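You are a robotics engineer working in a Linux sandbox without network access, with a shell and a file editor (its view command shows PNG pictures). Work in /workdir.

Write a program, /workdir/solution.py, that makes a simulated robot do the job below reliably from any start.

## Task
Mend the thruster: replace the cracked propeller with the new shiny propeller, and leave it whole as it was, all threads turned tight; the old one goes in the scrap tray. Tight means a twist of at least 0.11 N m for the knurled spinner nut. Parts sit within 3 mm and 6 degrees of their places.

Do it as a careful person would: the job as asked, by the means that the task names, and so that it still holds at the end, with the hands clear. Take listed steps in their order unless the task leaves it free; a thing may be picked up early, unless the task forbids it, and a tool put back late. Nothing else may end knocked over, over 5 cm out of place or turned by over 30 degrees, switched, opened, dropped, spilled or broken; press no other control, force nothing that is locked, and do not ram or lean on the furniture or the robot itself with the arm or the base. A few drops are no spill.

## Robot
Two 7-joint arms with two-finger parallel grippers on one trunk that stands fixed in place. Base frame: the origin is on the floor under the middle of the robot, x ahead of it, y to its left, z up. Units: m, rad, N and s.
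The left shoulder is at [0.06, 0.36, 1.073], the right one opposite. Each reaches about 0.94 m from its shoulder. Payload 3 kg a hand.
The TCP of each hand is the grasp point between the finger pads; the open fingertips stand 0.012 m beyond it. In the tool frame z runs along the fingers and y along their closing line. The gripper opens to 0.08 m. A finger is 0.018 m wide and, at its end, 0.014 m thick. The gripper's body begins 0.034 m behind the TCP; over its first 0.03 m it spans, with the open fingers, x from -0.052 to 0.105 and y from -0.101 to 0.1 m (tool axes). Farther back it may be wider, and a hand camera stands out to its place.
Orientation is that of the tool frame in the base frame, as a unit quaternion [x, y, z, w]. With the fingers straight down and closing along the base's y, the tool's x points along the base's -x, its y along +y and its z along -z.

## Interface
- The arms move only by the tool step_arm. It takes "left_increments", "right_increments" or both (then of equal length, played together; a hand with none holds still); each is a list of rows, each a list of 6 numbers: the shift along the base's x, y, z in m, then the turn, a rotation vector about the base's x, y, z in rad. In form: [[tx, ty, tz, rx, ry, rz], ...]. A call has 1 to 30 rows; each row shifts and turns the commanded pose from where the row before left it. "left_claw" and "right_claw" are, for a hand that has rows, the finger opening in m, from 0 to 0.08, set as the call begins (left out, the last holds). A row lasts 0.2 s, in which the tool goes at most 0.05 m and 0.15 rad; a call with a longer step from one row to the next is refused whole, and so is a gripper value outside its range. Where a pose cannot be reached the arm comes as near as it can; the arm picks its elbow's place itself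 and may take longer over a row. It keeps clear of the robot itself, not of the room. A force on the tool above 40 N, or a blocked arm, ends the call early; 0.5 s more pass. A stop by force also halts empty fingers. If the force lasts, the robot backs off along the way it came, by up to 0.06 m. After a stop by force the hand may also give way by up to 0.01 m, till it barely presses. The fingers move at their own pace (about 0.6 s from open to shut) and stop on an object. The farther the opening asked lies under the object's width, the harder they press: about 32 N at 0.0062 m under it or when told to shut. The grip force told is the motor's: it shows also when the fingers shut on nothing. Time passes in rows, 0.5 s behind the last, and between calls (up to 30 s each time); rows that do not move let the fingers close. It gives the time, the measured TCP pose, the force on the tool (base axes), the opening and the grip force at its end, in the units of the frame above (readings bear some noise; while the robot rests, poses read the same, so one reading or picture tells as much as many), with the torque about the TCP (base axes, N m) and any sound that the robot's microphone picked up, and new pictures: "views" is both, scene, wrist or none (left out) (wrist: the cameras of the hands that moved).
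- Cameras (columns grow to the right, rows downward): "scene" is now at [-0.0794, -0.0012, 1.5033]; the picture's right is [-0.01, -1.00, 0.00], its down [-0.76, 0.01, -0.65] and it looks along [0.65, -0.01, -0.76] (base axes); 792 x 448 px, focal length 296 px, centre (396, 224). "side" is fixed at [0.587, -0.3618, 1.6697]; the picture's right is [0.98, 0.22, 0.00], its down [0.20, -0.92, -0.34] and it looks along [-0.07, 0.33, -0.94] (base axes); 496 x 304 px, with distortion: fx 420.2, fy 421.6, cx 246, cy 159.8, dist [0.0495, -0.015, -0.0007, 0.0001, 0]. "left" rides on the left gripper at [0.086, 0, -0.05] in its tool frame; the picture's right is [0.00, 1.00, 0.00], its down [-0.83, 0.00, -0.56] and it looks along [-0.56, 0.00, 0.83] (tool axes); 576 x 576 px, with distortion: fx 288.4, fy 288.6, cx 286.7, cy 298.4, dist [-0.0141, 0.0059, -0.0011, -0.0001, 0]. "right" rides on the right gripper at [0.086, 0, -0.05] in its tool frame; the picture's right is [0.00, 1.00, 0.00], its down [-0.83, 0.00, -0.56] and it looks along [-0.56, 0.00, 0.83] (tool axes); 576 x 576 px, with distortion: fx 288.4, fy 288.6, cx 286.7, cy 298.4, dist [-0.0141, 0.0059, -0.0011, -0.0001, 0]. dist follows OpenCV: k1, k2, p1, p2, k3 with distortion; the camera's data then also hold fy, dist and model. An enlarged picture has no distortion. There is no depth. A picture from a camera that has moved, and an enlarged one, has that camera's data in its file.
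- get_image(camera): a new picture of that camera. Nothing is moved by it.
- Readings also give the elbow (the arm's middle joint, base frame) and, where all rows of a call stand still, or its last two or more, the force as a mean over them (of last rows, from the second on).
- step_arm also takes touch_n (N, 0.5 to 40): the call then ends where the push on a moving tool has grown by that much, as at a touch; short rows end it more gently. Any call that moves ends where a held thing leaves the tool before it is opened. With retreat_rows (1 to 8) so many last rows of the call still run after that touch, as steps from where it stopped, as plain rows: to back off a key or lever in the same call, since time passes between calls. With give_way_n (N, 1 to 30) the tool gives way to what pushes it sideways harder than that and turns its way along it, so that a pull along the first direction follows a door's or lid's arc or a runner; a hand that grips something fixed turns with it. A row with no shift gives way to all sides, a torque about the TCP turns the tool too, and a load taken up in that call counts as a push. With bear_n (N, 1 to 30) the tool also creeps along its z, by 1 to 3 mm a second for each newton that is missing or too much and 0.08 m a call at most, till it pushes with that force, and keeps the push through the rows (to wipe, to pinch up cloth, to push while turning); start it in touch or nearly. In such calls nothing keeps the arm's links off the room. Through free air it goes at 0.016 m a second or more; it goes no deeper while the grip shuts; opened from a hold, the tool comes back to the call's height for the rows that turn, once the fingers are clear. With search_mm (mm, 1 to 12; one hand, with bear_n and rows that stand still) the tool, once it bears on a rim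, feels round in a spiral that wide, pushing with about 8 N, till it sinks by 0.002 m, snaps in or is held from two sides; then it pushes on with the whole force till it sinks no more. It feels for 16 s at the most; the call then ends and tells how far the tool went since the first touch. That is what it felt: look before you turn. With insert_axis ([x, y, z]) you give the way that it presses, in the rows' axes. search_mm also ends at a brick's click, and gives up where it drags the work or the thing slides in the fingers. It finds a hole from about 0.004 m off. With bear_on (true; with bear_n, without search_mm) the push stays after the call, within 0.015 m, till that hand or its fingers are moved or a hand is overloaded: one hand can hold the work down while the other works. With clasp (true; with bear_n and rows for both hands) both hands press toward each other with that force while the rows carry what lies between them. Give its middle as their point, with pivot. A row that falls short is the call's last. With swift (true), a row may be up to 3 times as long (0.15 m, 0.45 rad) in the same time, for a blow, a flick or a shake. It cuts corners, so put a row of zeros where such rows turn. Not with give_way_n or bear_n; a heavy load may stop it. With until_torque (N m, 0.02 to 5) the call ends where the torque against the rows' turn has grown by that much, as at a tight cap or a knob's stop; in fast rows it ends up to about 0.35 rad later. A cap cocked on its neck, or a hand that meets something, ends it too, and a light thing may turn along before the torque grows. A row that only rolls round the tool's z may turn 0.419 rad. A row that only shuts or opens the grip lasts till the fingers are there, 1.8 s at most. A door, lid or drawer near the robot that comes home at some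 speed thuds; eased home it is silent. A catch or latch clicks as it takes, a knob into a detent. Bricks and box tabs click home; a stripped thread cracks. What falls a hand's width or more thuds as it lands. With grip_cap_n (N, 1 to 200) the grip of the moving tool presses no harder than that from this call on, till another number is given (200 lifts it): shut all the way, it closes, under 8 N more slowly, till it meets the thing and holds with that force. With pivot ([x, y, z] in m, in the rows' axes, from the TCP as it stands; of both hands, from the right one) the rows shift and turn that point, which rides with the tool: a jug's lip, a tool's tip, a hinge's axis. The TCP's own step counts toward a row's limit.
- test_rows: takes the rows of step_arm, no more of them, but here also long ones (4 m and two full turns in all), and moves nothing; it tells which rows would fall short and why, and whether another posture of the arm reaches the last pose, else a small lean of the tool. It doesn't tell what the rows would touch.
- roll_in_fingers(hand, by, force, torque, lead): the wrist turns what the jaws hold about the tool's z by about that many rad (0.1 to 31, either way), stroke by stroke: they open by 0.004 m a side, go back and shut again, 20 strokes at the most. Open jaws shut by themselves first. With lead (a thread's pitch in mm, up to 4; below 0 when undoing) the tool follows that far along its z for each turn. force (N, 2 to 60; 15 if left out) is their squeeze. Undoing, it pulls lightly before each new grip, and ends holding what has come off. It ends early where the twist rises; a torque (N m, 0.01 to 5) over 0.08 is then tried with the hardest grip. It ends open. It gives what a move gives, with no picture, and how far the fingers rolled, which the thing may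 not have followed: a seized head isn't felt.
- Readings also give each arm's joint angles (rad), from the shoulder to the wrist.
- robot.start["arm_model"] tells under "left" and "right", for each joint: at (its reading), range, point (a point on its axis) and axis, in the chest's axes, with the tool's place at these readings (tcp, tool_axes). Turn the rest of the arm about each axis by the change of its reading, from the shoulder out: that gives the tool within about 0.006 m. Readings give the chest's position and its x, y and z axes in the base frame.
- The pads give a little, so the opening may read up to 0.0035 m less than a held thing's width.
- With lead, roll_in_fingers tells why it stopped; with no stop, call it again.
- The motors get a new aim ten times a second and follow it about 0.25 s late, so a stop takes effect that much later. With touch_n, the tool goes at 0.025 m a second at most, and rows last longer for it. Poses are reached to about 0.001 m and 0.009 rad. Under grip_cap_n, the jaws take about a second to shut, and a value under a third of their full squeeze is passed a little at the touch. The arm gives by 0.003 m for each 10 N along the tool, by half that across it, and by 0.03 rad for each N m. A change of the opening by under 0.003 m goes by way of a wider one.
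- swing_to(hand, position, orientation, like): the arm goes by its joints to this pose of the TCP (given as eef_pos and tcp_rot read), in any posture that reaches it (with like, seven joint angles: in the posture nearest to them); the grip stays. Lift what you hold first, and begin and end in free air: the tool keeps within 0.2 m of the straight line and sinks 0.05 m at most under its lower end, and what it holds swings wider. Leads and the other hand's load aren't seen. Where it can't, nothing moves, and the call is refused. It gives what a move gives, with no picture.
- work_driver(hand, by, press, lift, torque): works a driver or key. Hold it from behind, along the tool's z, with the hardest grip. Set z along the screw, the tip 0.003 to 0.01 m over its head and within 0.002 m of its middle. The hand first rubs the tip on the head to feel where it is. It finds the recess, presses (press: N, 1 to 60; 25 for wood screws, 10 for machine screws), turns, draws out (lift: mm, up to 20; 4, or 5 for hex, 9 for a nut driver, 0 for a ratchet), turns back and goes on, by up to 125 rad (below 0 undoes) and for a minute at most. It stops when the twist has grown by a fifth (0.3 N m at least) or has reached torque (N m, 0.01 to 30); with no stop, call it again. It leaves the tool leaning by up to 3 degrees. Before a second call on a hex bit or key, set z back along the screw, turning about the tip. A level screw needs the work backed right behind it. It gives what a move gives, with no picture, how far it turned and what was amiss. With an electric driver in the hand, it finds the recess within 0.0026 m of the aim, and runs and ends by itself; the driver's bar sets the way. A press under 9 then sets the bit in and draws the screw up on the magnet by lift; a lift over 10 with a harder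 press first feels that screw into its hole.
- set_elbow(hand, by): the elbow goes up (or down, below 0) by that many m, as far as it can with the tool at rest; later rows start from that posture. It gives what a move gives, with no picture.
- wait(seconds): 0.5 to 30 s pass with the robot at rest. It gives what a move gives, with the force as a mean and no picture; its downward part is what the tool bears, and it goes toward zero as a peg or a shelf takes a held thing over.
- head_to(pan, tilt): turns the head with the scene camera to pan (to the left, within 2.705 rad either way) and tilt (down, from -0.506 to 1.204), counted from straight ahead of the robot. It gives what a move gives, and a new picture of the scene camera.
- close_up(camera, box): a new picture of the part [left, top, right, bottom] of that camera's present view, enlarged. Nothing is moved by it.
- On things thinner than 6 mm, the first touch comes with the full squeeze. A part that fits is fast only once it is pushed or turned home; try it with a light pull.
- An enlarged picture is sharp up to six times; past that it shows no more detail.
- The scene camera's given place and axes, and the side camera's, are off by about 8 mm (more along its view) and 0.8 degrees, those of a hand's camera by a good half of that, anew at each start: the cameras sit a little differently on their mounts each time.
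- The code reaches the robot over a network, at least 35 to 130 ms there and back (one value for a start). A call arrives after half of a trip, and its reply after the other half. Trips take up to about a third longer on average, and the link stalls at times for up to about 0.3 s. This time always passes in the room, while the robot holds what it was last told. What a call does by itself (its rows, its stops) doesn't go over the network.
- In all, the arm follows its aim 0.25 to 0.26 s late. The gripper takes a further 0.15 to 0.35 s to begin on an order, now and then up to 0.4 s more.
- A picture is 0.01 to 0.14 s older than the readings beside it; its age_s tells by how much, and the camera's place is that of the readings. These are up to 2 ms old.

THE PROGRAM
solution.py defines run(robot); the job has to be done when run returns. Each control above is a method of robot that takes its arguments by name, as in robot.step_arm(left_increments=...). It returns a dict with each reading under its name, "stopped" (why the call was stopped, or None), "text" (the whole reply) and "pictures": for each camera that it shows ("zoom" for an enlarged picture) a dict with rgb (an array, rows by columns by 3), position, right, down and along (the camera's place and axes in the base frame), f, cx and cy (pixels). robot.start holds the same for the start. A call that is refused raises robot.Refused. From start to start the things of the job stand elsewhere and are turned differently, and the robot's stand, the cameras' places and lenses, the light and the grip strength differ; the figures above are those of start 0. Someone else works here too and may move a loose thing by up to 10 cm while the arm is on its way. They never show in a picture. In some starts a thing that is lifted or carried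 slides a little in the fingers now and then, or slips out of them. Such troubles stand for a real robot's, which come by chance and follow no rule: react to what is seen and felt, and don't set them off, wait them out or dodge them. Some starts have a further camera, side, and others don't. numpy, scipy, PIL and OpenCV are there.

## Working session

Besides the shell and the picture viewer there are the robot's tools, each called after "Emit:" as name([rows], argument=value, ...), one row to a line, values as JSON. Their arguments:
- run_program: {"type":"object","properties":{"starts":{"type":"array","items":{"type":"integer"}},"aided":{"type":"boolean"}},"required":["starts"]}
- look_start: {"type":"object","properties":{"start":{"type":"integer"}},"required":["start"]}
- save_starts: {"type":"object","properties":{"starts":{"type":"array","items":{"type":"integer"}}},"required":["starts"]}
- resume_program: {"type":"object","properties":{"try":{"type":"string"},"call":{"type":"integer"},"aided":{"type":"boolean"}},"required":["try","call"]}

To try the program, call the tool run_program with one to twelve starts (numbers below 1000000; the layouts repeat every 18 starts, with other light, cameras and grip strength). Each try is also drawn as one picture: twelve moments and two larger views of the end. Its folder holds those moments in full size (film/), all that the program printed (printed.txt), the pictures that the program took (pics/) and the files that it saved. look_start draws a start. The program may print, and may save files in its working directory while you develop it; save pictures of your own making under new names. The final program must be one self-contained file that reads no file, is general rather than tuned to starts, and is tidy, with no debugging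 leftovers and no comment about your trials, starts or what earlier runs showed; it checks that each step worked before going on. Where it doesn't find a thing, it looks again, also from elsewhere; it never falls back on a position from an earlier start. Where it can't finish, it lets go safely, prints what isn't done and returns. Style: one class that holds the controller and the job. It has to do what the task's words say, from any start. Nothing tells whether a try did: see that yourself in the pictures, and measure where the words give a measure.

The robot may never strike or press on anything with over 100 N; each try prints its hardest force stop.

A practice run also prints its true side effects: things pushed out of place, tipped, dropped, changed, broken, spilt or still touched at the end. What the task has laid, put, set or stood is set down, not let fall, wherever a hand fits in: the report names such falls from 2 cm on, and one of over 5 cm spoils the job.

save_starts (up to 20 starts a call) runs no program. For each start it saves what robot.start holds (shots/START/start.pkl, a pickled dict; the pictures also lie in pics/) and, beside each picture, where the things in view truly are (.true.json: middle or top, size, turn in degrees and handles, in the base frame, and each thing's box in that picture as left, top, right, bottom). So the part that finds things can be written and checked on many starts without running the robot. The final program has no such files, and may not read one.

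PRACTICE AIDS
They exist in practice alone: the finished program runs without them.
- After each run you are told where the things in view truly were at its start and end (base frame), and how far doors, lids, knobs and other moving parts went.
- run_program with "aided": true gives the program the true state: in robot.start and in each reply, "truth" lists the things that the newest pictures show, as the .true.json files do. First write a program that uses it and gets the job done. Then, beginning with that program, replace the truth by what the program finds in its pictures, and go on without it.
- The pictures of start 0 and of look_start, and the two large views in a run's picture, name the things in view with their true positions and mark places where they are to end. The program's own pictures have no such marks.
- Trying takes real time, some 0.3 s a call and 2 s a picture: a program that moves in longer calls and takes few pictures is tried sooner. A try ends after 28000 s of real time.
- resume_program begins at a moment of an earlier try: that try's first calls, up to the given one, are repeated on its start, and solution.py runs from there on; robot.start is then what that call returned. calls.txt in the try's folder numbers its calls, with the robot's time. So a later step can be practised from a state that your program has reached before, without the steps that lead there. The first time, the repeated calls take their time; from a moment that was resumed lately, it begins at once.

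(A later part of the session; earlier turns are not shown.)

```bash
cd /workdir; ls; cat mk.sh; wc -l main.py; sed -n 1,420p main.py
```

```text
__pycache__
main.py
mk.sh
pics
runs
shots
solution.py
start0
tmp
#!/bin/bash
# mk.sh [stop_after] : solution.py = program + development wrapper
cd /workdir; cat main.py tmp/debug.py > solution.py; echo "STOP_AFTER = '$1'; DROP = ${DROP:-0}" >> solution.py; python -m py_compile solution.py && echo built
1260 main.py
"""Mend the thruster: swap the cracked propeller for the new one and close it up again.

One arm does the job. Every part is found by fitting its outline to pictures of the hand
camera, which is first calibrated on the guard; heights and the shaft's axis are refined by touch.
A pose is (position of the middle of the part's foot, rotation matrix), in the base frame.
"""
import cv2
import numpy as np
from scipy.ndimage import binary_fill_holes, distance_transform_edt, map_coordinates
from scipy.spatial.transform import Rotation

UP = np.array([0.0, 0.0, 1.0])
FLAT = np.array([1.0, 1.0, 0.0])
TURN = 2 * np.pi

# The robot.
FINGERS_DOWN = np.diag([-1.0, 1.0, -1.0])
FINGERTIP = 0.012           # how far the fingertips stand beyond the TCP
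PAD_DEPTH = 0.006           # how far the middle of a grip lies beyond the TCP
WRIST_LENGTH = 0.207
WRIST_OFFSET = 0.088
ARM_LENGTH = 0.708          # from the shoulder to the wrist, just short of stretched
UPRIGHT_REACH = 0.785       # with the fingers straight down at the table
LEANS = np.radians(np.arange(-55, 56, 5))
WRIST_ROLL = (-3.2, 1.6)    # usable range of the last joint
MOUNT_SPREAD = (0.005, 0.008)
HAND_BODY = np.array([      # boxes as (least, greatest) of x, |y| and z in the tool frame
    [[-0.024, 0, -0.25], [0.024, 0.102, -0.034]],
    [[-0.054, 0, -0.25], [0.110, 0.020, -0.036]],
    [[-0.066, 0, -0.25], [0.066, 0.104, -0.095]],
])

# The parts: height, radius, width and height of the place to grip, and turn between like positions.
HEIGHT = {"guard": 0.085, "nut": 0.022, "old": 0.026, "new": 0.026, "tray": 0.024}
RADIUS = {"guard": 0.042, "nut": 0.012, "old": 0.033, "new": 0.033, "tray": 0.075}
GRIP_WIDTH = {"guard": 0.025, "nut": 0.023, "old": 0.017, "new": 0.017}
GRIP_HEIGHT = {"guard": 0.074, "nut": 0.0075, "old": 0.0215, "new": 0.0215}
BULK = 0.37                 # share of a part's height at which its bulk lies
SYMMETRY = {"guard": TURN / 4, "nut": 0.0, "old": TURN / 3, "new": TURN / 3, "tray": TURN / 2}
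LABEL = {"guard": "guard", "nut": "nut", "old": "cracked propeller", "new": "new propeller",
         "tray": "scrap tray"}

# Colours as bands of (least hue, greatest hue, least saturation, least value).
VERDIGRIS = (110, 182, 0.17, 0.12)
COLOURS = {
    "guard": [(11, 33, 0.48, 0.07)],
    "nut": [(-20, 11, 0.38, 0.07)],
    "old": [(10, 110, 0.2, 0.04), VERDIGRIS],
    "new": [(22, 65, 0.38, 0.07), (40, 70, 0.15, 0.9)],
    "tray": [(205, 245, 0.38, 0.07)],
}

# The thruster: heights over the table.
SEAT = {"guard": 0.040, "nut": 0.074, "old": 0.048, "new": 0.048}
SHAFT_TIP = 0.083
THREAD_LENGTH = 0.006
THREAD_PITCH = 0.001
FIRM_TWIST = 0.19           # the twist aimed at
TIGHT_TWIST = 0.135         # enough where the pads slip before that; the job asks for 0.11 N m
TRAY_FLOOR = 0.004

SLACK = 0.015               # how much wider than a part the fingers open
STAND_OFF = 0.03            # where the last, straight stretch to a part begins
TRAVEL_HEIGHT = 0.15
SURVEY_HEIGHT = 0.38
MAP_CELL = 0.004
MAP_REACH = 0.42
GOOD_FIT = 0.6
ROUGH = 35                  # what a rough grip costs: more than any proper one


class ThrusterRepair:
    """Controls one arm with its camera and does the repair."""

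    def __init__(self, robot):
        self.robot = robot
        self.reading = robot.start
        self.shapes = self.build_shapes()
        self.scene = self.as_view(robot.start["pictures"]["scene"])
        self.mount = np.zeros(6)        # correction to the hand camera's given place and axes
        self.hand = self.eye = None
        self.aim = self.aim_axes = self.yaw = self.lean = None
        self.table = self.axis = None   # the table's height; the shaft's axis at height 0
        self.cells = self.table_top = None
        self.leaflet = np.empty((0, 3))
        self.poses = {}                 # where each part was last seen or put
        self.first_yaw = {"guard": 0.0}
        self.held = self.in_hand = self.held_width = None
        self.failed_grips = []

    # ------------------------------------------------------------------ geometry

    @staticmethod
    def rotation(vector):
        return Rotation.from_rotvec(vector).as_matrix()

    @staticmethod
    def attitude(yaw, lean=0.0):
        """Axes of a tool that points down; its camera looks, and it leans, toward yaw."""
        return Rotation.from_euler("ZY", [yaw, -lean]).as_matrix() @ FINGERS_DOWN

    @staticmethod
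    def heading(vector):
        return np.arctan2(vector[1], vector[0])

    @staticmethod
    def wrap(angle, period=TURN):
        return (angle + period / 2) % period - period / 2

    @staticmethod
    def tilt(pose):
        return np.arccos(np.clip(pose[1][2, 2], -1, 1))

    @staticmethod
    def apart(first, second):
        return np.linalg.norm((first - second) * FLAT, axis=-1)

    @staticmethod
    def lathe(profile, angles=np.arange(40) * TURN / 40):
        """Points of a (radius, height) profile in mm, turned about z."""
        return np.array([[r * np.cos(a), r * np.sin(a), z] for r, z in profile for a in angles]) / 1000

    def build_shapes(self):
        """Each part as a list of convex pieces."""
        wall = [(41.1, 0), (41.8, 19), (40.8, 31.2), (36.3, 31.2), (36.7, 0)]
        guard = [self.lathe(wall, (a, a + TURN / 32)) for a in np.arange(32) * TURN / 32]
        guard += [self.lathe([(11, 60.8), (11, 81.4)]), self.lathe([(12.9, 81.4), (12.9, 84), (11.9, 85)])]
        ball = self.lathe([(2.1 * np.cos(a), 2.1 * np.sin(a)) for a in (-1.1, -0.55, 0, 0.55, 1.1)],
                          np.arange(8) * TURN / 8)
        for angle in np.arange(4) * TURN / 4:
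            strut = self.lathe([(36.3, 29), (36.3, 48.9), (24, 61.8), (11, 63.5)], [angle])
            guard += [np.vstack([a + ball, b + ball]) for a, b in zip(strut, strut[1:])]

        nut = [self.lathe([(12.3, 0), (12.3, 5), (12.3, 10.1), (11.1, 12.7), (8.1, 17.5), (4.7, 20.1), (2, 22)])]

        x, y, z = self.lathe([(1, -0.7), (1, 0.7)], np.arange(20) * TURN / 20).T
        blade = np.c_[0.0198 + 12.5 * x, 10 * y * (1 + 200 * x), z]
        blade = blade @ self.rotation([0.51, 0, 0]).T + 0.0075 * UP
        propeller = [self.lathe([(8.6, height) for height in np.linspace(0, 26, 5)])]
        propeller += [blade @ self.rotation(UP * k * TURN / 3).T for k in range(3)]

        ring = self.lathe([(1000, 0)], np.arange(80) * TURN / 80)
        square = ring / np.linalg.norm(ring, 20, axis=1)[:, None]
        tray = [np.vstack([square * [0.057, 0.052, 0], square * [0.0575, 0.0525, 0] + 0.023 * UP])]
        return {"guard": guard, "nut": nut, "old": propeller, "new": propeller, "tray": tray}

    def points(self, name, pose):
        return np.vstack(self.shapes[name]) @ pose[1].T + pose[0]

    def middle(self, name, pose):
        return pose[0] + pose[1][:, 2] * HEIGHT[name] / 2

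    def bulk(self, name, pose):
        """The place round which most of a part lies."""
        return pose[0] + pose[1][:, 2] * HEIGHT[name] * BULK

    def upright(self, place, height, yaw=0.0):
        """Pose of a part that stands at this height over the table."""
        return place * FLAT + UP * (self.table + height), self.rotation(UP * yaw)

    def on_thruster(self, name, pose):
        """Whether the part sits on its seat or, the nut, on its thread."""
        lift = pose[0][2] - self.table - SEAT[name] - (name == "nut") * THREAD_LENGTH / 2
        return self.apart(pose[0], self.axis) < 0.004 and abs(lift) < 0.005 and self.tilt(pose) < 0.15

    # ------------------------------------------------------------------ arm

    def read(self, key):
        return np.array(self.reading[f"{self.hand}_{key}"])

    def tool(self):
        return self.read("eef_pos"), Rotation.from_quat(self.read("tcp_rot")).as_matrix()

    def shoulder(self, hand=None):
        joint = self.robot.start["arm_model"][hand or self.hand]["point"][0]
        return self.reading["chest position"] + np.array(joint) @ np.array(self.reading["chest axes"])

    def use(self, hand):
        """Make this the hand that moves and looks."""
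        self.hand = hand
        picture = self.as_view(self.robot.start["pictures"][hand])
        axes = Rotation.from_quat(self.robot.start[f"{hand}_tcp_rot"]).as_matrix()
        offset = (picture["origin"] - self.robot.start[f"{hand}_eef_pos"]) @ axes
        self.eye = dict(picture, origin=offset, axes=picture["axes"] @ axes)
        self.take_pose_as_aim()

    def take_pose_as_aim(self):
        self.aim, self.aim_axes = self.tool()
        middle = np.mean(self.yaw_range(self.aim))
        self.yaw = middle + self.wrap(self.heading(self.aim_axes[:, 1]) - TURN / 4 - middle)
        self.lean = np.arctan2(-self.aim_axes[2, 0], -self.aim_axes[2, 2])
        if self.aim_axes[2, 2] < -np.cos(0.02):
            self.lean, self.aim_axes = 0.0, self.attitude(self.yaw)

    def yaw_range(self, place):
        """The yaws that the wrist can take over this place."""
        sense = 1 if self.hand == "left" else -1
        return sorted(self.heading(place - self.shoulder()) + sense * roll for roll in WRIST_ROLL)

    def in_reach(self, position, axes):
        x, y, z = (position - self.shoulder()) @ axes
        return np.hypot(np.hypot(x, y) - WRIST_OFFSET, z - WRIST_LENGTH) < ARM_LENGTH

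    def step(self, rows, opening=None, **options):
        options[f"{self.hand}_increments"] = np.asarray(rows, float).tolist()
        if opening is not None:
            options[f"{self.hand}_claw"] = float(opening)
        self.reading = self.robot.step_arm(**options)
        return self.reading["stopped"]

    def move(self, position=None, yaw=None, lean=None, pace=0.04, turn=0.14, **options):
        """Go in a straight line; tells why the move ended early, or None."""
        position = self.aim if position is None else position
        yaw = self.yaw if yaw is None else yaw
        lean = self.lean if lean is None else lean
        shift, swing = position - self.aim, np.array([yaw - self.yaw, lean - self.lean])
        count = int(max(np.linalg.norm(shift) / pace, abs(swing).sum() / turn)) + 1
        path = [self.aim_axes] + [self.attitude(*([self.yaw, self.lean] + swing * k / count))
                                  for k in range(1, count + 1)]
        rows = [np.r_[shift / count, Rotation.from_matrix(b @ a.T).as_rotvec()] for a, b in zip(path, path[1:])]
        for first in range(0, count, 30):
            stopped = self.step(rows[first:first + 30], **options)
            if stopped:
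                break
        reached, axes = self.tool()
        if not stopped and (np.linalg.norm(reached - position) > 0.006
                            or Rotation.from_matrix(axes @ path[-1].T).magnitude() > 0.05):
            stopped = "fell short"
        if stopped:
            self.take_pose_as_aim()
        else:
            self.aim, self.aim_axes, self.yaw, self.lean = position, path[-1], yaw, lean
        if self.held and self.read("gripper_width") < self.held_width / 3:
            name, self.held = self.held, None
            self.pause(2.0)
            self.poses[name] = self.aim * FLAT + UP * self.table, self.held_pose()[1]
            raise RuntimeError(f"the {LABEL[name]} slipped out of the fingers")
        return stopped

    def go(self, *target, **options):
        """A move through free air, which has to arrive."""
        stopped = self.move(*target, **options)
        if stopped == "fell short":
            stopped = self.move(*target, **options)
        if stopped:
            raise RuntimeError(f"the arm did not arrive: {stopped}")

    def settle(self):
        """Work off what the arm is still short of its aim."""
        for _ in range(4):
            position, axes = self.tool()
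            shift, twist = self.aim - position, Rotation.from_matrix(self.aim_axes @ axes.T).as_rotvec()
            if np.linalg.norm(shift * [1, 1, 0.7]) < 0.0005 and np.linalg.norm(twist) < 0.012:
                break
            self.step([0.7 * np.r_[shift, twist]])

    def pause(self, seconds):
        self.reading = self.robot.wait(seconds=seconds)

    def set_fingers(self, opening):
        self.step([np.zeros(6)], opening)

    def grasp(self, name, rough=False):
        opening = self.read("gripper_width")
        self.set_fingers(0.0)
        width = self.read("gripper_width")
        if not (0.002 < width < opening - 0.002 if rough else -0.005 < width - GRIP_WIDTH[name] < 0.004):
            self.set_fingers(min(opening, 0.08))
            raise RuntimeError(f"the fingers missed the {LABEL[name]}")
        self.held, self.held_width = name, width

    def release(self):
        self.held = None
        self.set_fingers(min(self.held_width + SLACK, 0.08))

    def back_off(self, distance=0.035):
        self.move(self.aim - distance * self.aim_axes[:, 2], pace=0.02)

    # ------------------------------------------------------------------ keeping clear

    def obstacles(self, *without):
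        """Points on everything that stands on the table."""
        steps = np.linspace(-0.058, 0.058, 13)
        plate = np.array([[x, y, 0.008] for x in steps for y in steps]) @ self.rotation(UP * self.first_yaw["guard"]).T
        body = self.lathe([(42, 30), (42, 40), (35, 46), (26, 34), (18, 36), (11, 48)])
        shaft = self.lathe([(3, height) for height in np.linspace(55, 1000 * SHAFT_TIP, 5)], np.arange(4) * TURN / 4)
        parts = [self.points(name, pose)[::2] for name, pose in self.poses.items()
                 if name not in without and name != self.held]
        return np.vstack([self.leaflet, np.vstack([plate, body, shaft]) + self.axis + UP * self.table] + parts)

    def room(self, position, axes, opening, obstacles):
        """Distance from the hand in this pose, and its way out along its z, to the nearest obstacle."""
        half = opening / 2
        boxes = np.vstack([HAND_BODY, [[[-0.009, half - 0.006, -0.008], [0.009, half + 0.014, FINGERTIP]],
                                       [[-0.011, half - 0.006, -0.034], [0.011, half + 0.027, -0.008]]]])
        local = ((obstacles - position) @ axes)[:, None]
        local[..., 1] = abs(local[..., 1])
        outside = np.maximum(np.maximum(boxes[:, 0] - local, local - boxes[:, 1]), 0)
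        lowest = position[2] + (HAND_BODY * axes[2]).min(axis=1).sum(axis=1).min()
        return min(np.linalg.norm(outside, axis=2).min(), lowest - self.table)

    def strain(self, position, yaw, lean, opening, obstacles):
        """How awkward a hand pose is; infinite out of reach or without room."""
        axes, (low, high) = self.attitude(yaw, lean), self.yaw_range(position)
        if not (low <= yaw <= high and self.in_reach(position, axes)
                and self.in_reach(position - STAND_OFF * axes[:, 2], axes)):
            return np.inf
        room = self.room(position, axes, opening, obstacles)
        if room < 0.002:
            return np.inf
        return 40 * max(0.0, 0.014 - room) + 0.03 * abs(yaw - self.yaw) + 0.02 * (yaw - (low + high) / 2) ** 2

    def best_hand_pose(self, options, *ignored):
        """The cheapest of the options (cost, position, yaw, lean, opening), its strain counted in."""
        obstacles, best = self.obstacles(*ignored), (np.inf,)
        for cost, *hand_pose in sorted(options, key=lambda option: option[0]):
            if cost > best[0]:
                break
            cost += self.strain(*hand_pose, obstacles)
            if cost < best[0]:
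                best = cost, *hand_pose
        return best

    def travel(self, place, yaw=None, lean=0.0, height=TRAVEL_HEIGHT, opening=None):
        """Rise, cross above everything and come down to this height over the table."""
        yaw = np.clip(self.yaw if yaw is None else yaw, *self.yaw_range(place))
        obstacles, level = self.obstacles(), self.table + height
        while level < self.table + SURVEY_HEIGHT and any(
                self.room((self.aim + (place - self.aim) * k) * FLAT + UP * level,
                          self.attitude(self.yaw + (yaw - self.yaw) * k, self.lean + (lean - self.lean) * k),
                          0.06, obstacles) < 0.008 for k in np.linspace(0.1, 1, 10)):
            level += 0.02
        if self.aim[2] < level - 0.004:
            self.go(self.aim * FLAT + UP * level, pace=0.02)
        self.go(place * FLAT + UP * level, yaw, lean, opening=opening)
        end = place * FLAT + UP * (self.table + height)
        if self.aim[2] > end[2] + 0.004 and self.room(end, self.aim_axes, 0.06, obstacles) > 0.008:
            self.go(end)

    def go_to_look(self, place, yaw, height=TRAVEL_HEIGHT):
        """For a picture it is enough to come as near as the arm can."""
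        try:
            self.travel(place, yaw, height=height, opening=0.08)
        except RuntimeError as trouble:
            print(f"Looking from where the arm is: {trouble}")
        self.pause(0.5)

    def free_spot(self, name):
        """A clear place on the table, near the thruster, where the hand can come at this part."""
        spare = distance_transform_edt(self.table_top) * MAP_CELL - RADIUS[name] - 0.03
        spare = np.minimum(spare, distance_transform_edt(~self.under_leaflet()) * MAP_CELL - 0.09)
        spare = np.minimum(spare, UPRIGHT_REACH - 0.06 - self.apart(self.cells, self.shoulder()))
        from_axis = self.apart(self.cells, self.axis)
        spare = np.minimum(spare, from_axis - 0.135)
        for other, pose in self.poses.items():
            if other != name:
                needed = 0.13 if {name, other} & {"guard", "tray"} else 0.085
                spare = np.minimum(spare, self.apart(self.cells, pose[0]) - needed)
        from_edge = distance_transform_edt(binary_fill_holes(self.table_top)) * MAP_CELL
        cost = from_axis - 8 * np.minimum(spare, 0) - 2.5 * np.minimum(from_edge, 0.11)
        return self.cells[self.table_top][cost[self.table_top].argmin()]

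    def under_leaflet(self):
        return self.fill_hull(self.cells.shape[:2], (self.leaflet - self.cells[0, 0])[:, 1::-1] / MAP_CELL) > 0

    # ------------------------------------------------------------------ pictures

    @staticmethod
    def as_view(picture, on_hand=False):
        axes = Rotation.from_matrix([picture["right"], picture["down"], picture["along"]]).as_matrix()
        return {"rgb": np.asarray(picture["rgb"]), "origin": np.array(picture["position"]), "axes": axes,
                "f": picture["f"], "centre": np.array([picture["cx"], picture["cy"]]),
                "cast": ThrusterRepair.colour_cast(picture["rgb"]), "on_hand": on_hand, "masks": {}}

    @staticmethod
    def colour_cast(rgb):
        """The colour that grey has in a wide picture, most of which is grey."""
        pixels = np.asarray(rgb, np.float32)[::3, ::3].reshape(-1, 3) + 1
        return np.median(pixels / pixels[:, [1]], axis=0)

    def camera(self, view, mount=None):
        """True place and axes of the camera that took this view."""
        if not view["on_hand"]:
            return view["origin"], view["axes"]
        mount = self.mount if mount is None else mount
        return view["origin"] + mount[:3] @ view["axes"], self.rotation(mount[3:]) @ view["axes"]

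    def project(self, view, points, mount=None):
        origin, axes = self.camera(view, mount)
        local = (points - origin) @ axes.T
        return view["f"] * local[..., :2] / np.maximum(local[..., 2:], 0.005) + view["centre"]

    def rays(self, view, pixels):
        origin, axes = self.camera(view)
        directions = np.c_[(pixels - view["centre"]) / view["f"], np.ones(len(pixels))] @ axes
        return origin, directions / np.linalg.norm(directions, axis=1)[:, None]

    def pixel_size(self, view, point):
        return np.linalg.norm(point - view["origin"]) / view["f"]

    def look(self, target=None, radius=None, scene=False):
        """A picture without distortion: all that the camera sees, or so much round the target."""
        wide = self.scene
        if not scene:
            position, axes = self.tool()
            wide = dict(self.eye, origin=position + axes @ self.eye["origin"], axes=self.eye["axes"] @ axes.T)
        size = np.array(wide["rgb"].shape[1::-1])
        box = np.r_[0, 0, size]
        if target is not None:
            half = np.clip(1.15 * radius / self.pixel_size(wide, target), 40, size.min() / 2)
            middle = np.clip(self.project(wide, target), half, size - half)
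            box = np.r_[middle - half, middle + half].astype(int)
        reply = self.robot.close_up(camera="scene" if scene else self.hand, box=box.tolist())
        view = self.as_view(reply["pictures"]["zoom"], on_hand=not scene)
        if target is not None:
            view["cast"] = wide["cast"]
        if not scene:
            view["tool"] = position, axes, self.read("gripper_width")
        return view
```

```bash
cd /workdir; sed -n 420,860p main.py
```

```text
    def look_at(self, name, pose, margin=0.012):
        return self.look(self.middle(name, pose), np.hypot(RADIUS[name], HEIGHT[name] / 2) + margin)

    @staticmethod
    def colour_mask(view, bands):
        """How much each pixel has one of these colours, from 0 to 1."""
        key = tuple(bands)
        if key not in view["masks"]:
            smooth = cv2.GaussianBlur(view["rgb"] / (255 * view["cast"]), (0, 0), 0.7)
            hue, saturation, value = cv2.split(cv2.cvtColor(smooth, cv2.COLOR_RGB2HSV))
            hue = (hue + 60) % 360 - 60
            mask = np.any([(hue > low) & (hue < high) & (saturation > pure) & (value > bright)
                           for low, high, pure, bright in bands], axis=0)
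            view["masks"][key] = cv2.GaussianBlur(mask.astype(np.float32), (0, 0), 0.9)
        return view["masks"][key]

    @staticmethod
    def sample(image, pixels, outside=0.0):
        return map_coordinates(image, [pixels[..., 1], pixels[..., 0]], order=1, cval=outside)

    @staticmethod
    def fill_hull(size, pixels):
        image = np.zeros(size, np.float32)
        if len(pixels):
            cv2.fillConvexPoly(image, cv2.convexHull(np.clip(pixels, -3000, 3000).round().astype(np.int32)), 1.0)
        return image

    def outline(self, name, view, pose, mount=None):
        """Points of the part (in its own frame) on its outline in this view, and their outward normals."""
        filled = np.zeros(view["rgb"].shape[:2], np.float32)
        spacing = max(2.0, RADIUS[name] / 20 / self.pixel_size(view, pose[0]))
        points, normals = [], []
        for piece in self.shapes[name]:
            pixels = np.clip(self.project(view, piece @ pose[1].T + pose[0], mount), -3000, 3000)
            start = cv2.convexHull(pixels.astype(np.float32), returnPoints=False)[:, 0]
            cv2.fillConvexPoly(filled, np.round(pixels[start] * 16).astype(np.int32), 1.0, shift=4)
            end = np.roll(start, -1)
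            sides = pixels[end] - pixels[start]
            lengths = np.hypot(*sides.T) + 1e-9
            run = np.r_[0, np.cumsum(lengths)]
            marks = np.arange(spacing / 2, run[-1], spacing)
            side = np.searchsorted(run, marks) - 1
            share = ((marks - run[side]) / lengths[side])[:, None]
            points.append(piece[start[side]] * (1 - share) + piece[end[side]] * share)
            normals.append(sides[side, ::-1] * [1, -1] / lengths[side, None])
        points, normals = np.vstack(points), np.vstack(normals)
        placed = points @ pose[1].T + pose[0]
        beyond = self.project(view, placed, mount) + 2.5 * normals
        bare = self.sample(filled, beyond, outside=1.0) < 0.2
        if view["on_hand"]:
            bare &= ~self.behind_fingers(view, placed, beyond)
        return points[bare], normals[bare]

    def behind_fingers(self, view, points, pixels):
        position, axes, opening = view["tool"]
        finger = np.array([[x, opening / 2 + y, z] for x in (-0.01, 0.01)
                           for y, z in ((0, 0.013), (0.015, 0.013), (0, -0.04), (0.03, -0.04))])
        covered = sum(self.fill_hull(view["rgb"].shape[:2], self.project(view, finger * [1, side, 1] @ axes.T + position))
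                      for side in (-1, 1))
        return (self.sample(covered, pixels) > 0.2) & ((points - position) @ axes[:, 0] < 0.009)

    def edge_pairs(self, name, view, pose, reach, mount=None):
        """Outline points, their normals and the nearest edges of the part's colour, and the share paired."""
        points, normals = self.outline(name, view, pose, mount)
        pixels = self.project(view, points @ pose[1].T + pose[0], mount)
        span = np.clip(reach / self.pixel_size(view, pose[0]), 2, 150)
        steps = np.linspace(-span, span, 2 * int(min(span, 40)) + 1)
        level = self.sample(self.colour_mask(view, COLOURS[name]),
                            pixels[:, None] + normals[:, None] * steps[:, None], outside=np.nan) - 0.5
        leaving = (level[:, :-1] > 0) & (level[:, 1:] <= 0)
        row = np.flatnonzero(leaving.any(axis=1))
        at = np.where(leaving[row], abs(steps[:-1] + steps[1:]), np.inf).argmin(axis=1)
        offset = steps[at] + (steps[1] - steps[0]) * level[row, at] / (level[row, at] - level[row, at + 1])
        edges = pixels[row] + normals[row] * offset[:, None]
        return points[row], normals[row], edges, span, len(row) / max(len(points), 30)

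    def fit(self, name, views, pose, spread, reach=0.008, calibrate=False):
        """Move a pose till its outlines lie on the edges in the views.

        spread says how far it may be off sideways, in height, in tilt and in yaw; a held part can
        only tilt about the line between the pads. Gives the share of the outlines that lies on
        edges, and the pose.
        """
        sideways, height, tilt, yaw = spread
        held = name == self.held
        frame, pivot = (views[0]["tool"][1], GRIP_HEIGHT[name]) if held else (np.eye(3), HEIGHT[name] / 2)
        scale = np.r_[sideways, sideways, height, tilt * (not held), tilt, yaw * bool(SYMMETRY[name]),
                      np.repeat(MOUNT_SPREAD, 3) * calibrate, 0.7]

        def unpack(values):
            change = values * scale
            axes = self.rotation(frame @ change[3:6]) @ pose[1]
            position = pose[0] + frame @ change[:3] + (pose[1] - axes)[:, 2] * pivot
            return (position, axes), self.mount + change[6:12], change[12]

        def misfit(values, pairs):
            (position, axes), mount, blur = unpack(values)
            return np.concatenate([
                ((self.project(view, points @ axes.T + position, mount) - edges) * normals).sum(axis=1) + blur
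                for view, (points, normals, edges, _, _) in zip(views, pairs)])

        values, free = np.zeros(13), np.eye(13)[scale > 0]
        for distance in np.geomspace(reach, 0.001, 9):
            current, mount, _ = unpack(values)
            pairs = [self.edge_pairs(name, view, current, distance, mount) for view in views]
            error = misfit(values, pairs)
            if len(error) < 10:
                return 0.0, pose
            slopes = np.array([(misfit(values + 1e-4 * unit, pairs) - error) / 1e-4 for unit in free])
            spans = np.concatenate([np.full(len(pair[0]), pair[3]) for pair in pairs])
            weighted = slopes * 40 * len(views) / len(error) / (1 + (3 * error / spans) ** 2)
            values -= np.linalg.solve(weighted @ slopes.T + np.eye(len(free)), weighted @ error + free @ values) @ free
        found, self.mount, _ = unpack(values)
        slack = max(0.0007, RADIUS[name] / 36)
        return np.mean([self.edge_pairs(name, view, found, slack)[4] for view in views]), found

    def fit_upright(self, name, views, position, height_spread, tilt_spread=0.0):
        """The best fit of a standing part at any yaw."""
        yaws = np.arange(0, SYMMETRY[name] or 0.1, TURN / 12)
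        return max((self.fit(name, views, (position, self.rotation(UP * yaw)),
                             (0.02, height_spread, tilt_spread, 0.4), reach=0.6 * RADIUS[name]) for yaw in yaws),
                   key=lambda result: result[0])

    def fit_tipped(self, name, views, place):
        """The best fit of a part that lies any way round."""
        trials = []
        for tilt in np.radians([0, 45, 90, 135, 180]):
            for heading in np.arange(8 if 0 < tilt < 3 else 1) * TURN / 8:
                for roll in np.arange(0, SYMMETRY[name] or 0.1, TURN / 8):
                    axes = Rotation.from_euler("ZYZ", [heading, tilt, roll]).as_matrix()
                    start = place - axes[:, 2] * HEIGHT[name] * BULK, axes
                    trials.append(self.fit(name, views, start, (0.02, 0.02, 0.5, 0.5), reach=0.6 * RADIUS[name]))
        return max(trials, key=lambda result: result[0])

    def sightings(self, name, views, heights):
        """Places at these heights over the table where all views show the part's colour, likeliest first."""
        layers = []
        for height in heights:
            plans = [self.sample(self.colour_mask(view, COLOURS[name]),
                                 self.project(view, self.cells + UP * (self.table + height))) for view in views]
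            core, round_it = (cv2.GaussianBlur(np.min(plans, axis=0), (0, 0), share * RADIUS[name] / MAP_CELL)
                              for share in (0.6, 1.8))
            layers.append(core - 1.5 * round_it)
            if self.table_top is not None and height > RADIUS[name] + 0.015:
                layers[-1] *= self.apart(self.cells, self.axis) < 0.07
        density = np.max(layers, axis=0) * ~self.under_leaflet()
        if self.table_top is not None:
            density *= self.fill_hull(density.shape, np.argwhere(self.table_top)[:, ::-1])
        peaks = (density == cv2.dilate(density, np.ones((7, 7)))) & (density > 0.06)
        places = self.cells[peaks] + UP * (self.table + np.array(heights)[np.argmax(layers, axis=0)[peaks], None])
        return places[np.argsort(-density[peaks])[:8]]

    def sight_upright(self, name, views, foot):
        """The best fit among all sightings of a part that stands this high over the table."""
        places = self.sightings(name, views, [foot + HEIGHT[name] * BULK])
        return max((self.fit_upright(name, views, self.upright(place, foot)[0], 0.02) for place in places),
                   key=lambda result: result[0], default=(0.0, None))

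    # ------------------------------------------------------------------ finding the work

    def centre_map(self, place):
        steps = np.arange(-MAP_REACH, MAP_REACH, MAP_CELL)
        self.cells = np.stack(np.meshgrid(steps, steps, [0.0], indexing="ij"), axis=-1)[:, :, 0] + place * FLAT

    def spot_work(self):
        """Find the tray in the head camera, the table's height from its size, and the parts round it."""
        mask = (self.colour_mask(self.scene, COLOURS["tray"]) > 0.5).astype(np.uint8)
        _, _, stats, centres = cv2.connectedComponentsWithStats(mask)
        for blob in 1 + np.argsort(-stats[1:, cv2.CC_STAT_AREA])[:3]:
            origin, (direction,) = self.rays(self.scene, centres[[blob]])
            slant = abs(direction[2]) / (direction @ self.scene["axes"][2]) ** 3
            place = origin + direction * self.scene["f"] * np.sqrt(0.014 * slant / stats[blob, cv2.CC_STAT_AREA])
            view = self.look(place, 0.12, scene=True)
            score, tray = self.fit_upright("tray", [view], place - UP * HEIGHT["tray"] / 2, 0.1)
            if score < GOOD_FIT:
                continue
            self.table = tray[0][2]
            self.centre_map(tray[0])
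            score, guard = self.sight_upright("guard", [self.look(tray[0], 0.3, scene=True)], SEAT["guard"])
            if score < GOOD_FIT - 0.2:
                continue
            self.axis, self.poses = guard[0] * FLAT, {"tray": tray, "guard": guard}
            self.centre_map(self.axis)
            score, new = self.sight_upright("new", [self.look(guard[0], 0.3, scene=True)], 0.0)
            if score > GOOD_FIT - 0.2:
                self.poses["new"] = new
            return True
        return False

    def park(self, hand):
        """Bring an arm in, high and out of the way."""
        self.use(hand)
        place = self.shoulder() * [1, 0.85, 1] + [0.27, 0, 0.18]
        self.move(place, 0.0, 0.0)

    def choose_arm(self):
        if not self.spot_work():
            self.park("left")
            self.park("right")
            for pan in (0.0, 0.7, -0.7, 1.4, -1.4):
                self.scene = self.as_view(self.robot.head_to(pan=pan, tilt=0.85)["pictures"]["scene"])
                if self.spot_work():
                    break
            else:
                raise RuntimeError("the thruster and the tray are not to be seen")
        places = np.array([pose[0] for pose in self.poses.values()])
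        near, far = sorted(("left", "right"), key=lambda hand: (self.apart(places, self.shoulder(hand)) ** 4).sum())
        self.park(far)
        self.use(near)

    def overview(self, aside=0.0):
        """Two wide pictures of the work from high up, a little apart."""
        yaw = self.heading(self.axis - self.shoulder()) + aside
        views = []
        for shift in (-0.06, 0.06):
            place = self.axis + self.rotation(UP * yaw) @ [-0.11, shift, 0]
            self.go_to_look(place, yaw, SURVEY_HEIGHT)
            views.append(self.look())
        self.eye["cast"] = views[0]["cast"]
        return views

    def map_leaflet(self, views):
        """The leaflet is the plane that most of the detail above the table lies on."""
        sift = cv2.SIFT_create(contrastThreshold=0.02)
        (keys_a, marks_a), (keys_b, marks_b) = (
            sift.detectAndCompute(cv2.cvtColor(view["rgb"], cv2.COLOR_RGB2GRAY), None) for view in views)
        matches = cv2.BFMatcher(cv2.NORM_L2, crossCheck=True).match(marks_a, marks_b)
        origin_a, rays_a = self.rays(views[0], np.array([keys_a[match.queryIdx].pt for match in matches]))
        origin_b, rays_b = self.rays(views[1], np.array([keys_b[match.trainIdx].pt for match in matches]))
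        across = np.cross(rays_a, rays_b)
        size = np.linalg.norm(across, axis=1) + 1e-9
        depth = (np.cross(origin_b - origin_a, rays_b) * across).sum(axis=1) / size ** 2
        points = origin_a + rays_a * depth[:, None]
        points = points[(abs(across @ (origin_b - origin_a)) / size < 0.003)
                        & (abs(points[:, 2] - self.table - 0.18) < 0.16)
                        & (abs(self.apart(points, self.axis) - 0.23) < 0.17)]
        if len(points) < 15:
            return
        trios = points[np.random.default_rng(0).integers(len(points), size=(3, 400))]
        normals = np.cross(trios[1] - trios[0], trios[2] - trios[0])
        near = abs(((points[:, None] - trios[0]) * normals).sum(axis=2)) < 0.005 * np.linalg.norm(normals, axis=1)
        points = points[near[:, near.sum(axis=0).argmax()]]
        if len(points) < 15:
            return
        centre = points.mean(axis=0)
        normal = np.linalg.svd(points - centre, full_matrices=False)[2][2]
        along = np.cross(UP, normal) / np.linalg.norm(normal[:2])
        rise = np.cross(normal, along)
        offsets = (points - centre) @ along
        self.leaflet = np.array([centre + along * offset + rise * (height - centre[2]) / rise[2]
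                                 for offset in np.arange(offsets.min() - 0.04, offsets.max() + 0.045, 0.012)
                                 for height in np.arange(self.table, points[:, 2].max() + 0.04, 0.01)])

    def map_table(self, views):
        """Mark the cells that have the colour that prevails round the thruster."""
        ring = (abs(self.apart(self.cells, self.axis) - 0.11) < 0.03) & ~self.under_leaflet()
        top = np.zeros(ring.shape, bool)
        for view in views:
            pixels = self.project(view, self.cells + UP * self.table)
            red, green, blue = (np.log(4 + self.sample(channel, pixels))
                                for channel in cv2.split(cv2.GaussianBlur(view["rgb"].astype(np.float32), (0, 0), 1.2)))
            colour = np.stack([(red - green) / 0.08, (blue - green) / 0.08, green / 0.7], axis=-1)
            hidden = self.fill_hull(view["rgb"].shape[:2], self.project(view, self.leaflet))
            top |= ((np.linalg.norm(colour - np.median(colour[ring], axis=0), axis=-1) < 1)
                    & (self.sample(hidden, pixels) < 0.5))
        _, labels = cv2.connectedComponents(cv2.morphologyEx(top.astype(np.uint8), cv2.MORPH_OPEN, np.ones((3, 3))))
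        self.table_top = labels == np.bincount(labels[ring & top]).argmax()

    def feel_knob(self, force):
        """Height of the guard's knob, touched with shut fingers."""
        top = self.axis + UP * (self.table + SEAT["guard"] + HEIGHT["guard"] + FINGERTIP)
        self.travel(self.axis, height=TRAVEL_HEIGHT + 0.015, opening=0.0)
        self.set_fingers(0.0)
        if not self.move(top - UP * 0.018, pace=0.004, touch_n=force):
            raise RuntimeError("the guard's knob is not where it was seen")
        height = self.tool()[0][2] - FINGERTIP
        self.back_off(0.02)
        return height

    def calibrate(self, views, guard):
        """Find the hand camera's true mount and the guard's pose, with which all views agree."""
        sight = guard[0] - views[0]["origin"]
        guesses = [sight * share for share in (0, -0.03, 0.03, -0.06, 0.06)]
        trials = []
        for guess in guesses + list(0.008 * np.vstack([np.eye(3), -np.eye(3)])):
            self.mount, pose = np.zeros(6), (guard[0] + guess, guard[1])
            for reach in (0.02, 0.005):
                score, pose = self.fit("guard", views, pose, (0.01, 0.01, 0, 0.2), reach, calibrate=True)
            trials.append((score, pose, self.mount))
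            if score > GOOD_FIT + 0.2:
                break
        score, pose, self.mount = max(trials, key=lambda trial: trial[0])
        if score < GOOD_FIT:
            raise RuntimeError("the pictures of the guard do not agree")
        return pose

    def survey(self):
        """Find the thruster and all round it, and calibrate the hand camera on the guard."""
        self.choose_arm()
        for aside in (0.0, 0.7, -0.7):
            far = self.overview(aside)
            score, guard = self.sight_upright("guard", far, SEAT["guard"])
            if score > GOOD_FIT - 0.15:
                break
        else:
            raise RuntimeError("the hand camera does not find the guard")
        self.poses = {"guard": guard}
        self.axis, self.table = guard[0] * FLAT, guard[0][2] - SEAT["guard"]
        self.map_leaflet(far)

        near = []
        low, high = self.yaw_range(self.axis)
        for yaw in sorted(np.linspace(low + 0.1, high - 0.1, 4), reverse=self.yaw > (low + high) / 2):
            self.go_to_look(self.axis, yaw, TRAVEL_HEIGHT + 0.025)
            near.append(self.look_at("guard", guard, 0.015))
        guard = self.calibrate(far + near, guard)
        self.poses["guard"], self.axis, self.table = guard, guard[0] * FLAT, guard[0][2] - SEAT["guard"]

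        self.table = self.feel_knob(3) - HEIGHT["guard"] - SEAT["guard"]
        guard = self.axis + UP * (self.table + SEAT["guard"]), guard[1]
        _, guard = self.fit("guard", far + near, guard, (0.005, 0, 0, 0.1), calibrate=True)
        self.poses["guard"], self.axis = guard, guard[0] * FLAT
        self.first_yaw["guard"] = self.heading(guard[1][:, 0])
        for name in ("old", "nut"):
            self.poses[name] = self.upright(self.axis, SEAT[name])
        self.map_leaflet(far)
        self.map_table(far)
        for name in ("tray", "new"):
            score, pose = self.sight_upright(name, far, 0.0)
            if score > GOOD_FIT:
                self.poses[name] = pose
            else:
                self.find(name)

    def inspect(self, name, place):
        """Look at one place from two sides; how well the part is seen there, and its pose."""
        outward = (place - self.shoulder()) * FLAT
        stand = place * FLAT - outward * max(0.0, 1 - (UPRIGHT_REACH - 0.02) / np.linalg.norm(outward))
        low, high = self.yaw_range(stand)
        first = np.clip(self.yaw, low, high) if self.apart(stand, place) < 0.01 else self.heading(outward) - 0.6
        views = []
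        for yaw in (first, first + (1.2 if first < (low + high) / 2 else -1.2)):
            self.go_to_look(stand, yaw, max(TRAVEL_HEIGHT, place[2] - self.table + 1.6 * HEIGHT[name]))
            views.append(self.look(place, RADIUS[name] + HEIGHT[name] / 2 + 0.012))
        score, pose = self.fit_upright(name, views, place - UP * HEIGHT[name] * BULK, 0.01, 0.15)
        if name != "tray" and (score < 0.9 or abs(pose[0][2] - self.table) > 0.003):
            tipped_score, tipped = self.fit_tipped(name, views, place)
            if tipped_score > score + 0.03:
                score, pose = tipped_score, tipped
        if self.tilt(pose) < 0.06 and abs(pose[0][2] - self.table) < 0.0025:
            pose = self.upright(pose[0], 0.0, self.heading(pose[1][:, 0]))
        if name in ("old", "new") and self.is_other_propeller(name, views, pose):
            score = 0.0
        return score, pose

    def is_other_propeller(self, name, views, pose):
        """The cracked one has green marks on its blades; where these face down, its place has to tell."""
        if self.tilt(pose) > 1.0:
            return self.apart(pose[0], self.poses["new" if name == "old" else "old"][0]) < 0.02
        blades = np.array([piece.mean(axis=0) + 0.7 * (piece - piece.mean(axis=0))
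                           for piece in self.shapes[name][1:]]) @ pose[1].T + pose[0]
        marks = np.mean([self.sample(self.colour_mask(view, [VERDIGRIS]), self.project(view, blades)) for view in views])
        return (marks > 0.02) != (name == "old")

    def unlikely(self, name, place):
        """Ranks sightings: far from where the part was, or at another part, they are looked at later."""
        far = name in self.poses and self.apart(place, self.poses[name][0]) > 0.15
        return far + 2 * any(self.apart(place, pose[0]) < RADIUS[other]
                             for other, pose in self.poses.items() if other not in (name, "tray"))

    def find(self, name):
        """The pose of a loose part: where it was last, else wherever a search shows it."""
        score, pose, enough = 0.0, None, GOOD_FIT + 0.15
        if name in self.poses:
            score, pose = self.inspect(name, self.bulk(name, self.poses[name]))
            if np.linalg.norm(pose[0] - self.poses[name][0]) < 0.005:
                enough = GOOD_FIT
        for aside in (0.0, 0.9, -0.9, 0.0):
            if score > enough:
                break
            places = self.sightings(name, self.overview(aside), np.arange(0.01, 0.1, 0.01))
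            for place in sorted(places, key=lambda place: self.unlikely(name, place))[:3]:
                if score <= enough:
                    score, pose = max((score, pose), self.inspect(name, place), key=lambda result: result[0])
            enough = max(enough - 0.15, GOOD_FIT - 0.15)
        if score <= enough:
            raise RuntimeError(f"the {LABEL[name]} is nowhere to be seen")
        return self.remember(name, pose)

    def remember(self, name, pose):
        """Note a part's pose: of those that look alike, the one that is least turned from its last."""
        if name in self.poses and SYMMETRY[name]:
            alike = [pose[1] @ self.rotation(UP * turn) for turn in np.arange(0, TURN - 0.1, SYMMETRY[name])]
            pose = pose[0], max(alike, key=lambda axes: np.trace(axes.T @ self.poses[name][1]))
        self.poses[name] = pose
        return pose

    def notice_moves(self, *ignored):
        """Look whether someone has moved another loose part to near the hand."""
        view, moved = self.look(), False
        for name in self.loose_parts(*ignored) + ["tray"]:
            last = self.poses[name][0]
            for place in self.sightings(name, [view], [HEIGHT[name] * BULK]):
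                if self.apart(place, self.aim) < 0.17 and 0.015 < self.apart(place, last) < 0.15:
                    score, pose = self.fit_upright(name, [view], self.upright(place, 0.0)[0], 0.0)
                    if score > GOOD_FIT:
                        if self.apart(pose[0], last) > 0.01:
                            self.remember(name, pose)
                            moved = True
                        break
        return moved

    # ------------------------------------------------------------------ handling parts

    def grip_place(self, point, axes):
        """Where the TCP goes to take this point between the pads, the fingertips off the table."""
        position = point - PAD_DEPTH * axes[:, 2]
        tips = position[2] + FINGERTIP * axes[2, 2] - 0.009 * abs(axes[2, 0])
        return position + axes[:, 2] * max(0.0, self.table + 0.0015 - tips) / axes[2, 2]

    @staticmethod
    def grip_point(name, pose):
        return pose[0] + pose[1][:, 2] * GRIP_HEIGHT[name]

    def proper_grips(self, name, pose):
        """Grips across the part's axis; the more askew to it, and the deeper in its blades, the dearer."""
        axis, points = pose[1][:, 2], self.points(name, pose)
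        yaws = np.arange(-TURN, TURN, TURN / 36)
        if np.sin(self.tilt(pose)) > 0.15:
            yaws = self.heading(axis) + np.add.outer(np.arange(-3, 4) * TURN / 2, [-0.3, -0.15, 0, 0.15, 0.3]).ravel()
        for yaw in yaws:
            for lean in LEANS:
                axes = self.attitude(yaw, lean)
                position = self.grip_place(self.grip_point(name, pose), axes)
                x, y, z = ((points - position) @ axes).T
                fouling = np.min([0.009 - abs(x), abs(y) - GRIP_WIDTH[name] / 2 - 0.001, FINGERTIP - z], axis=0).max()
                askew = np.arccos(np.clip(-axes[:, 2] @ axis, -1, 1))
                cost = 10 * askew + 10 * abs(axes[:, 1] @ axis) + 400 * max(0.0, fouling)
                if cost < ROUGH - 3:
                    yield cost, position, yaw, lean, GRIP_WIDTH[name] + SLACK
```

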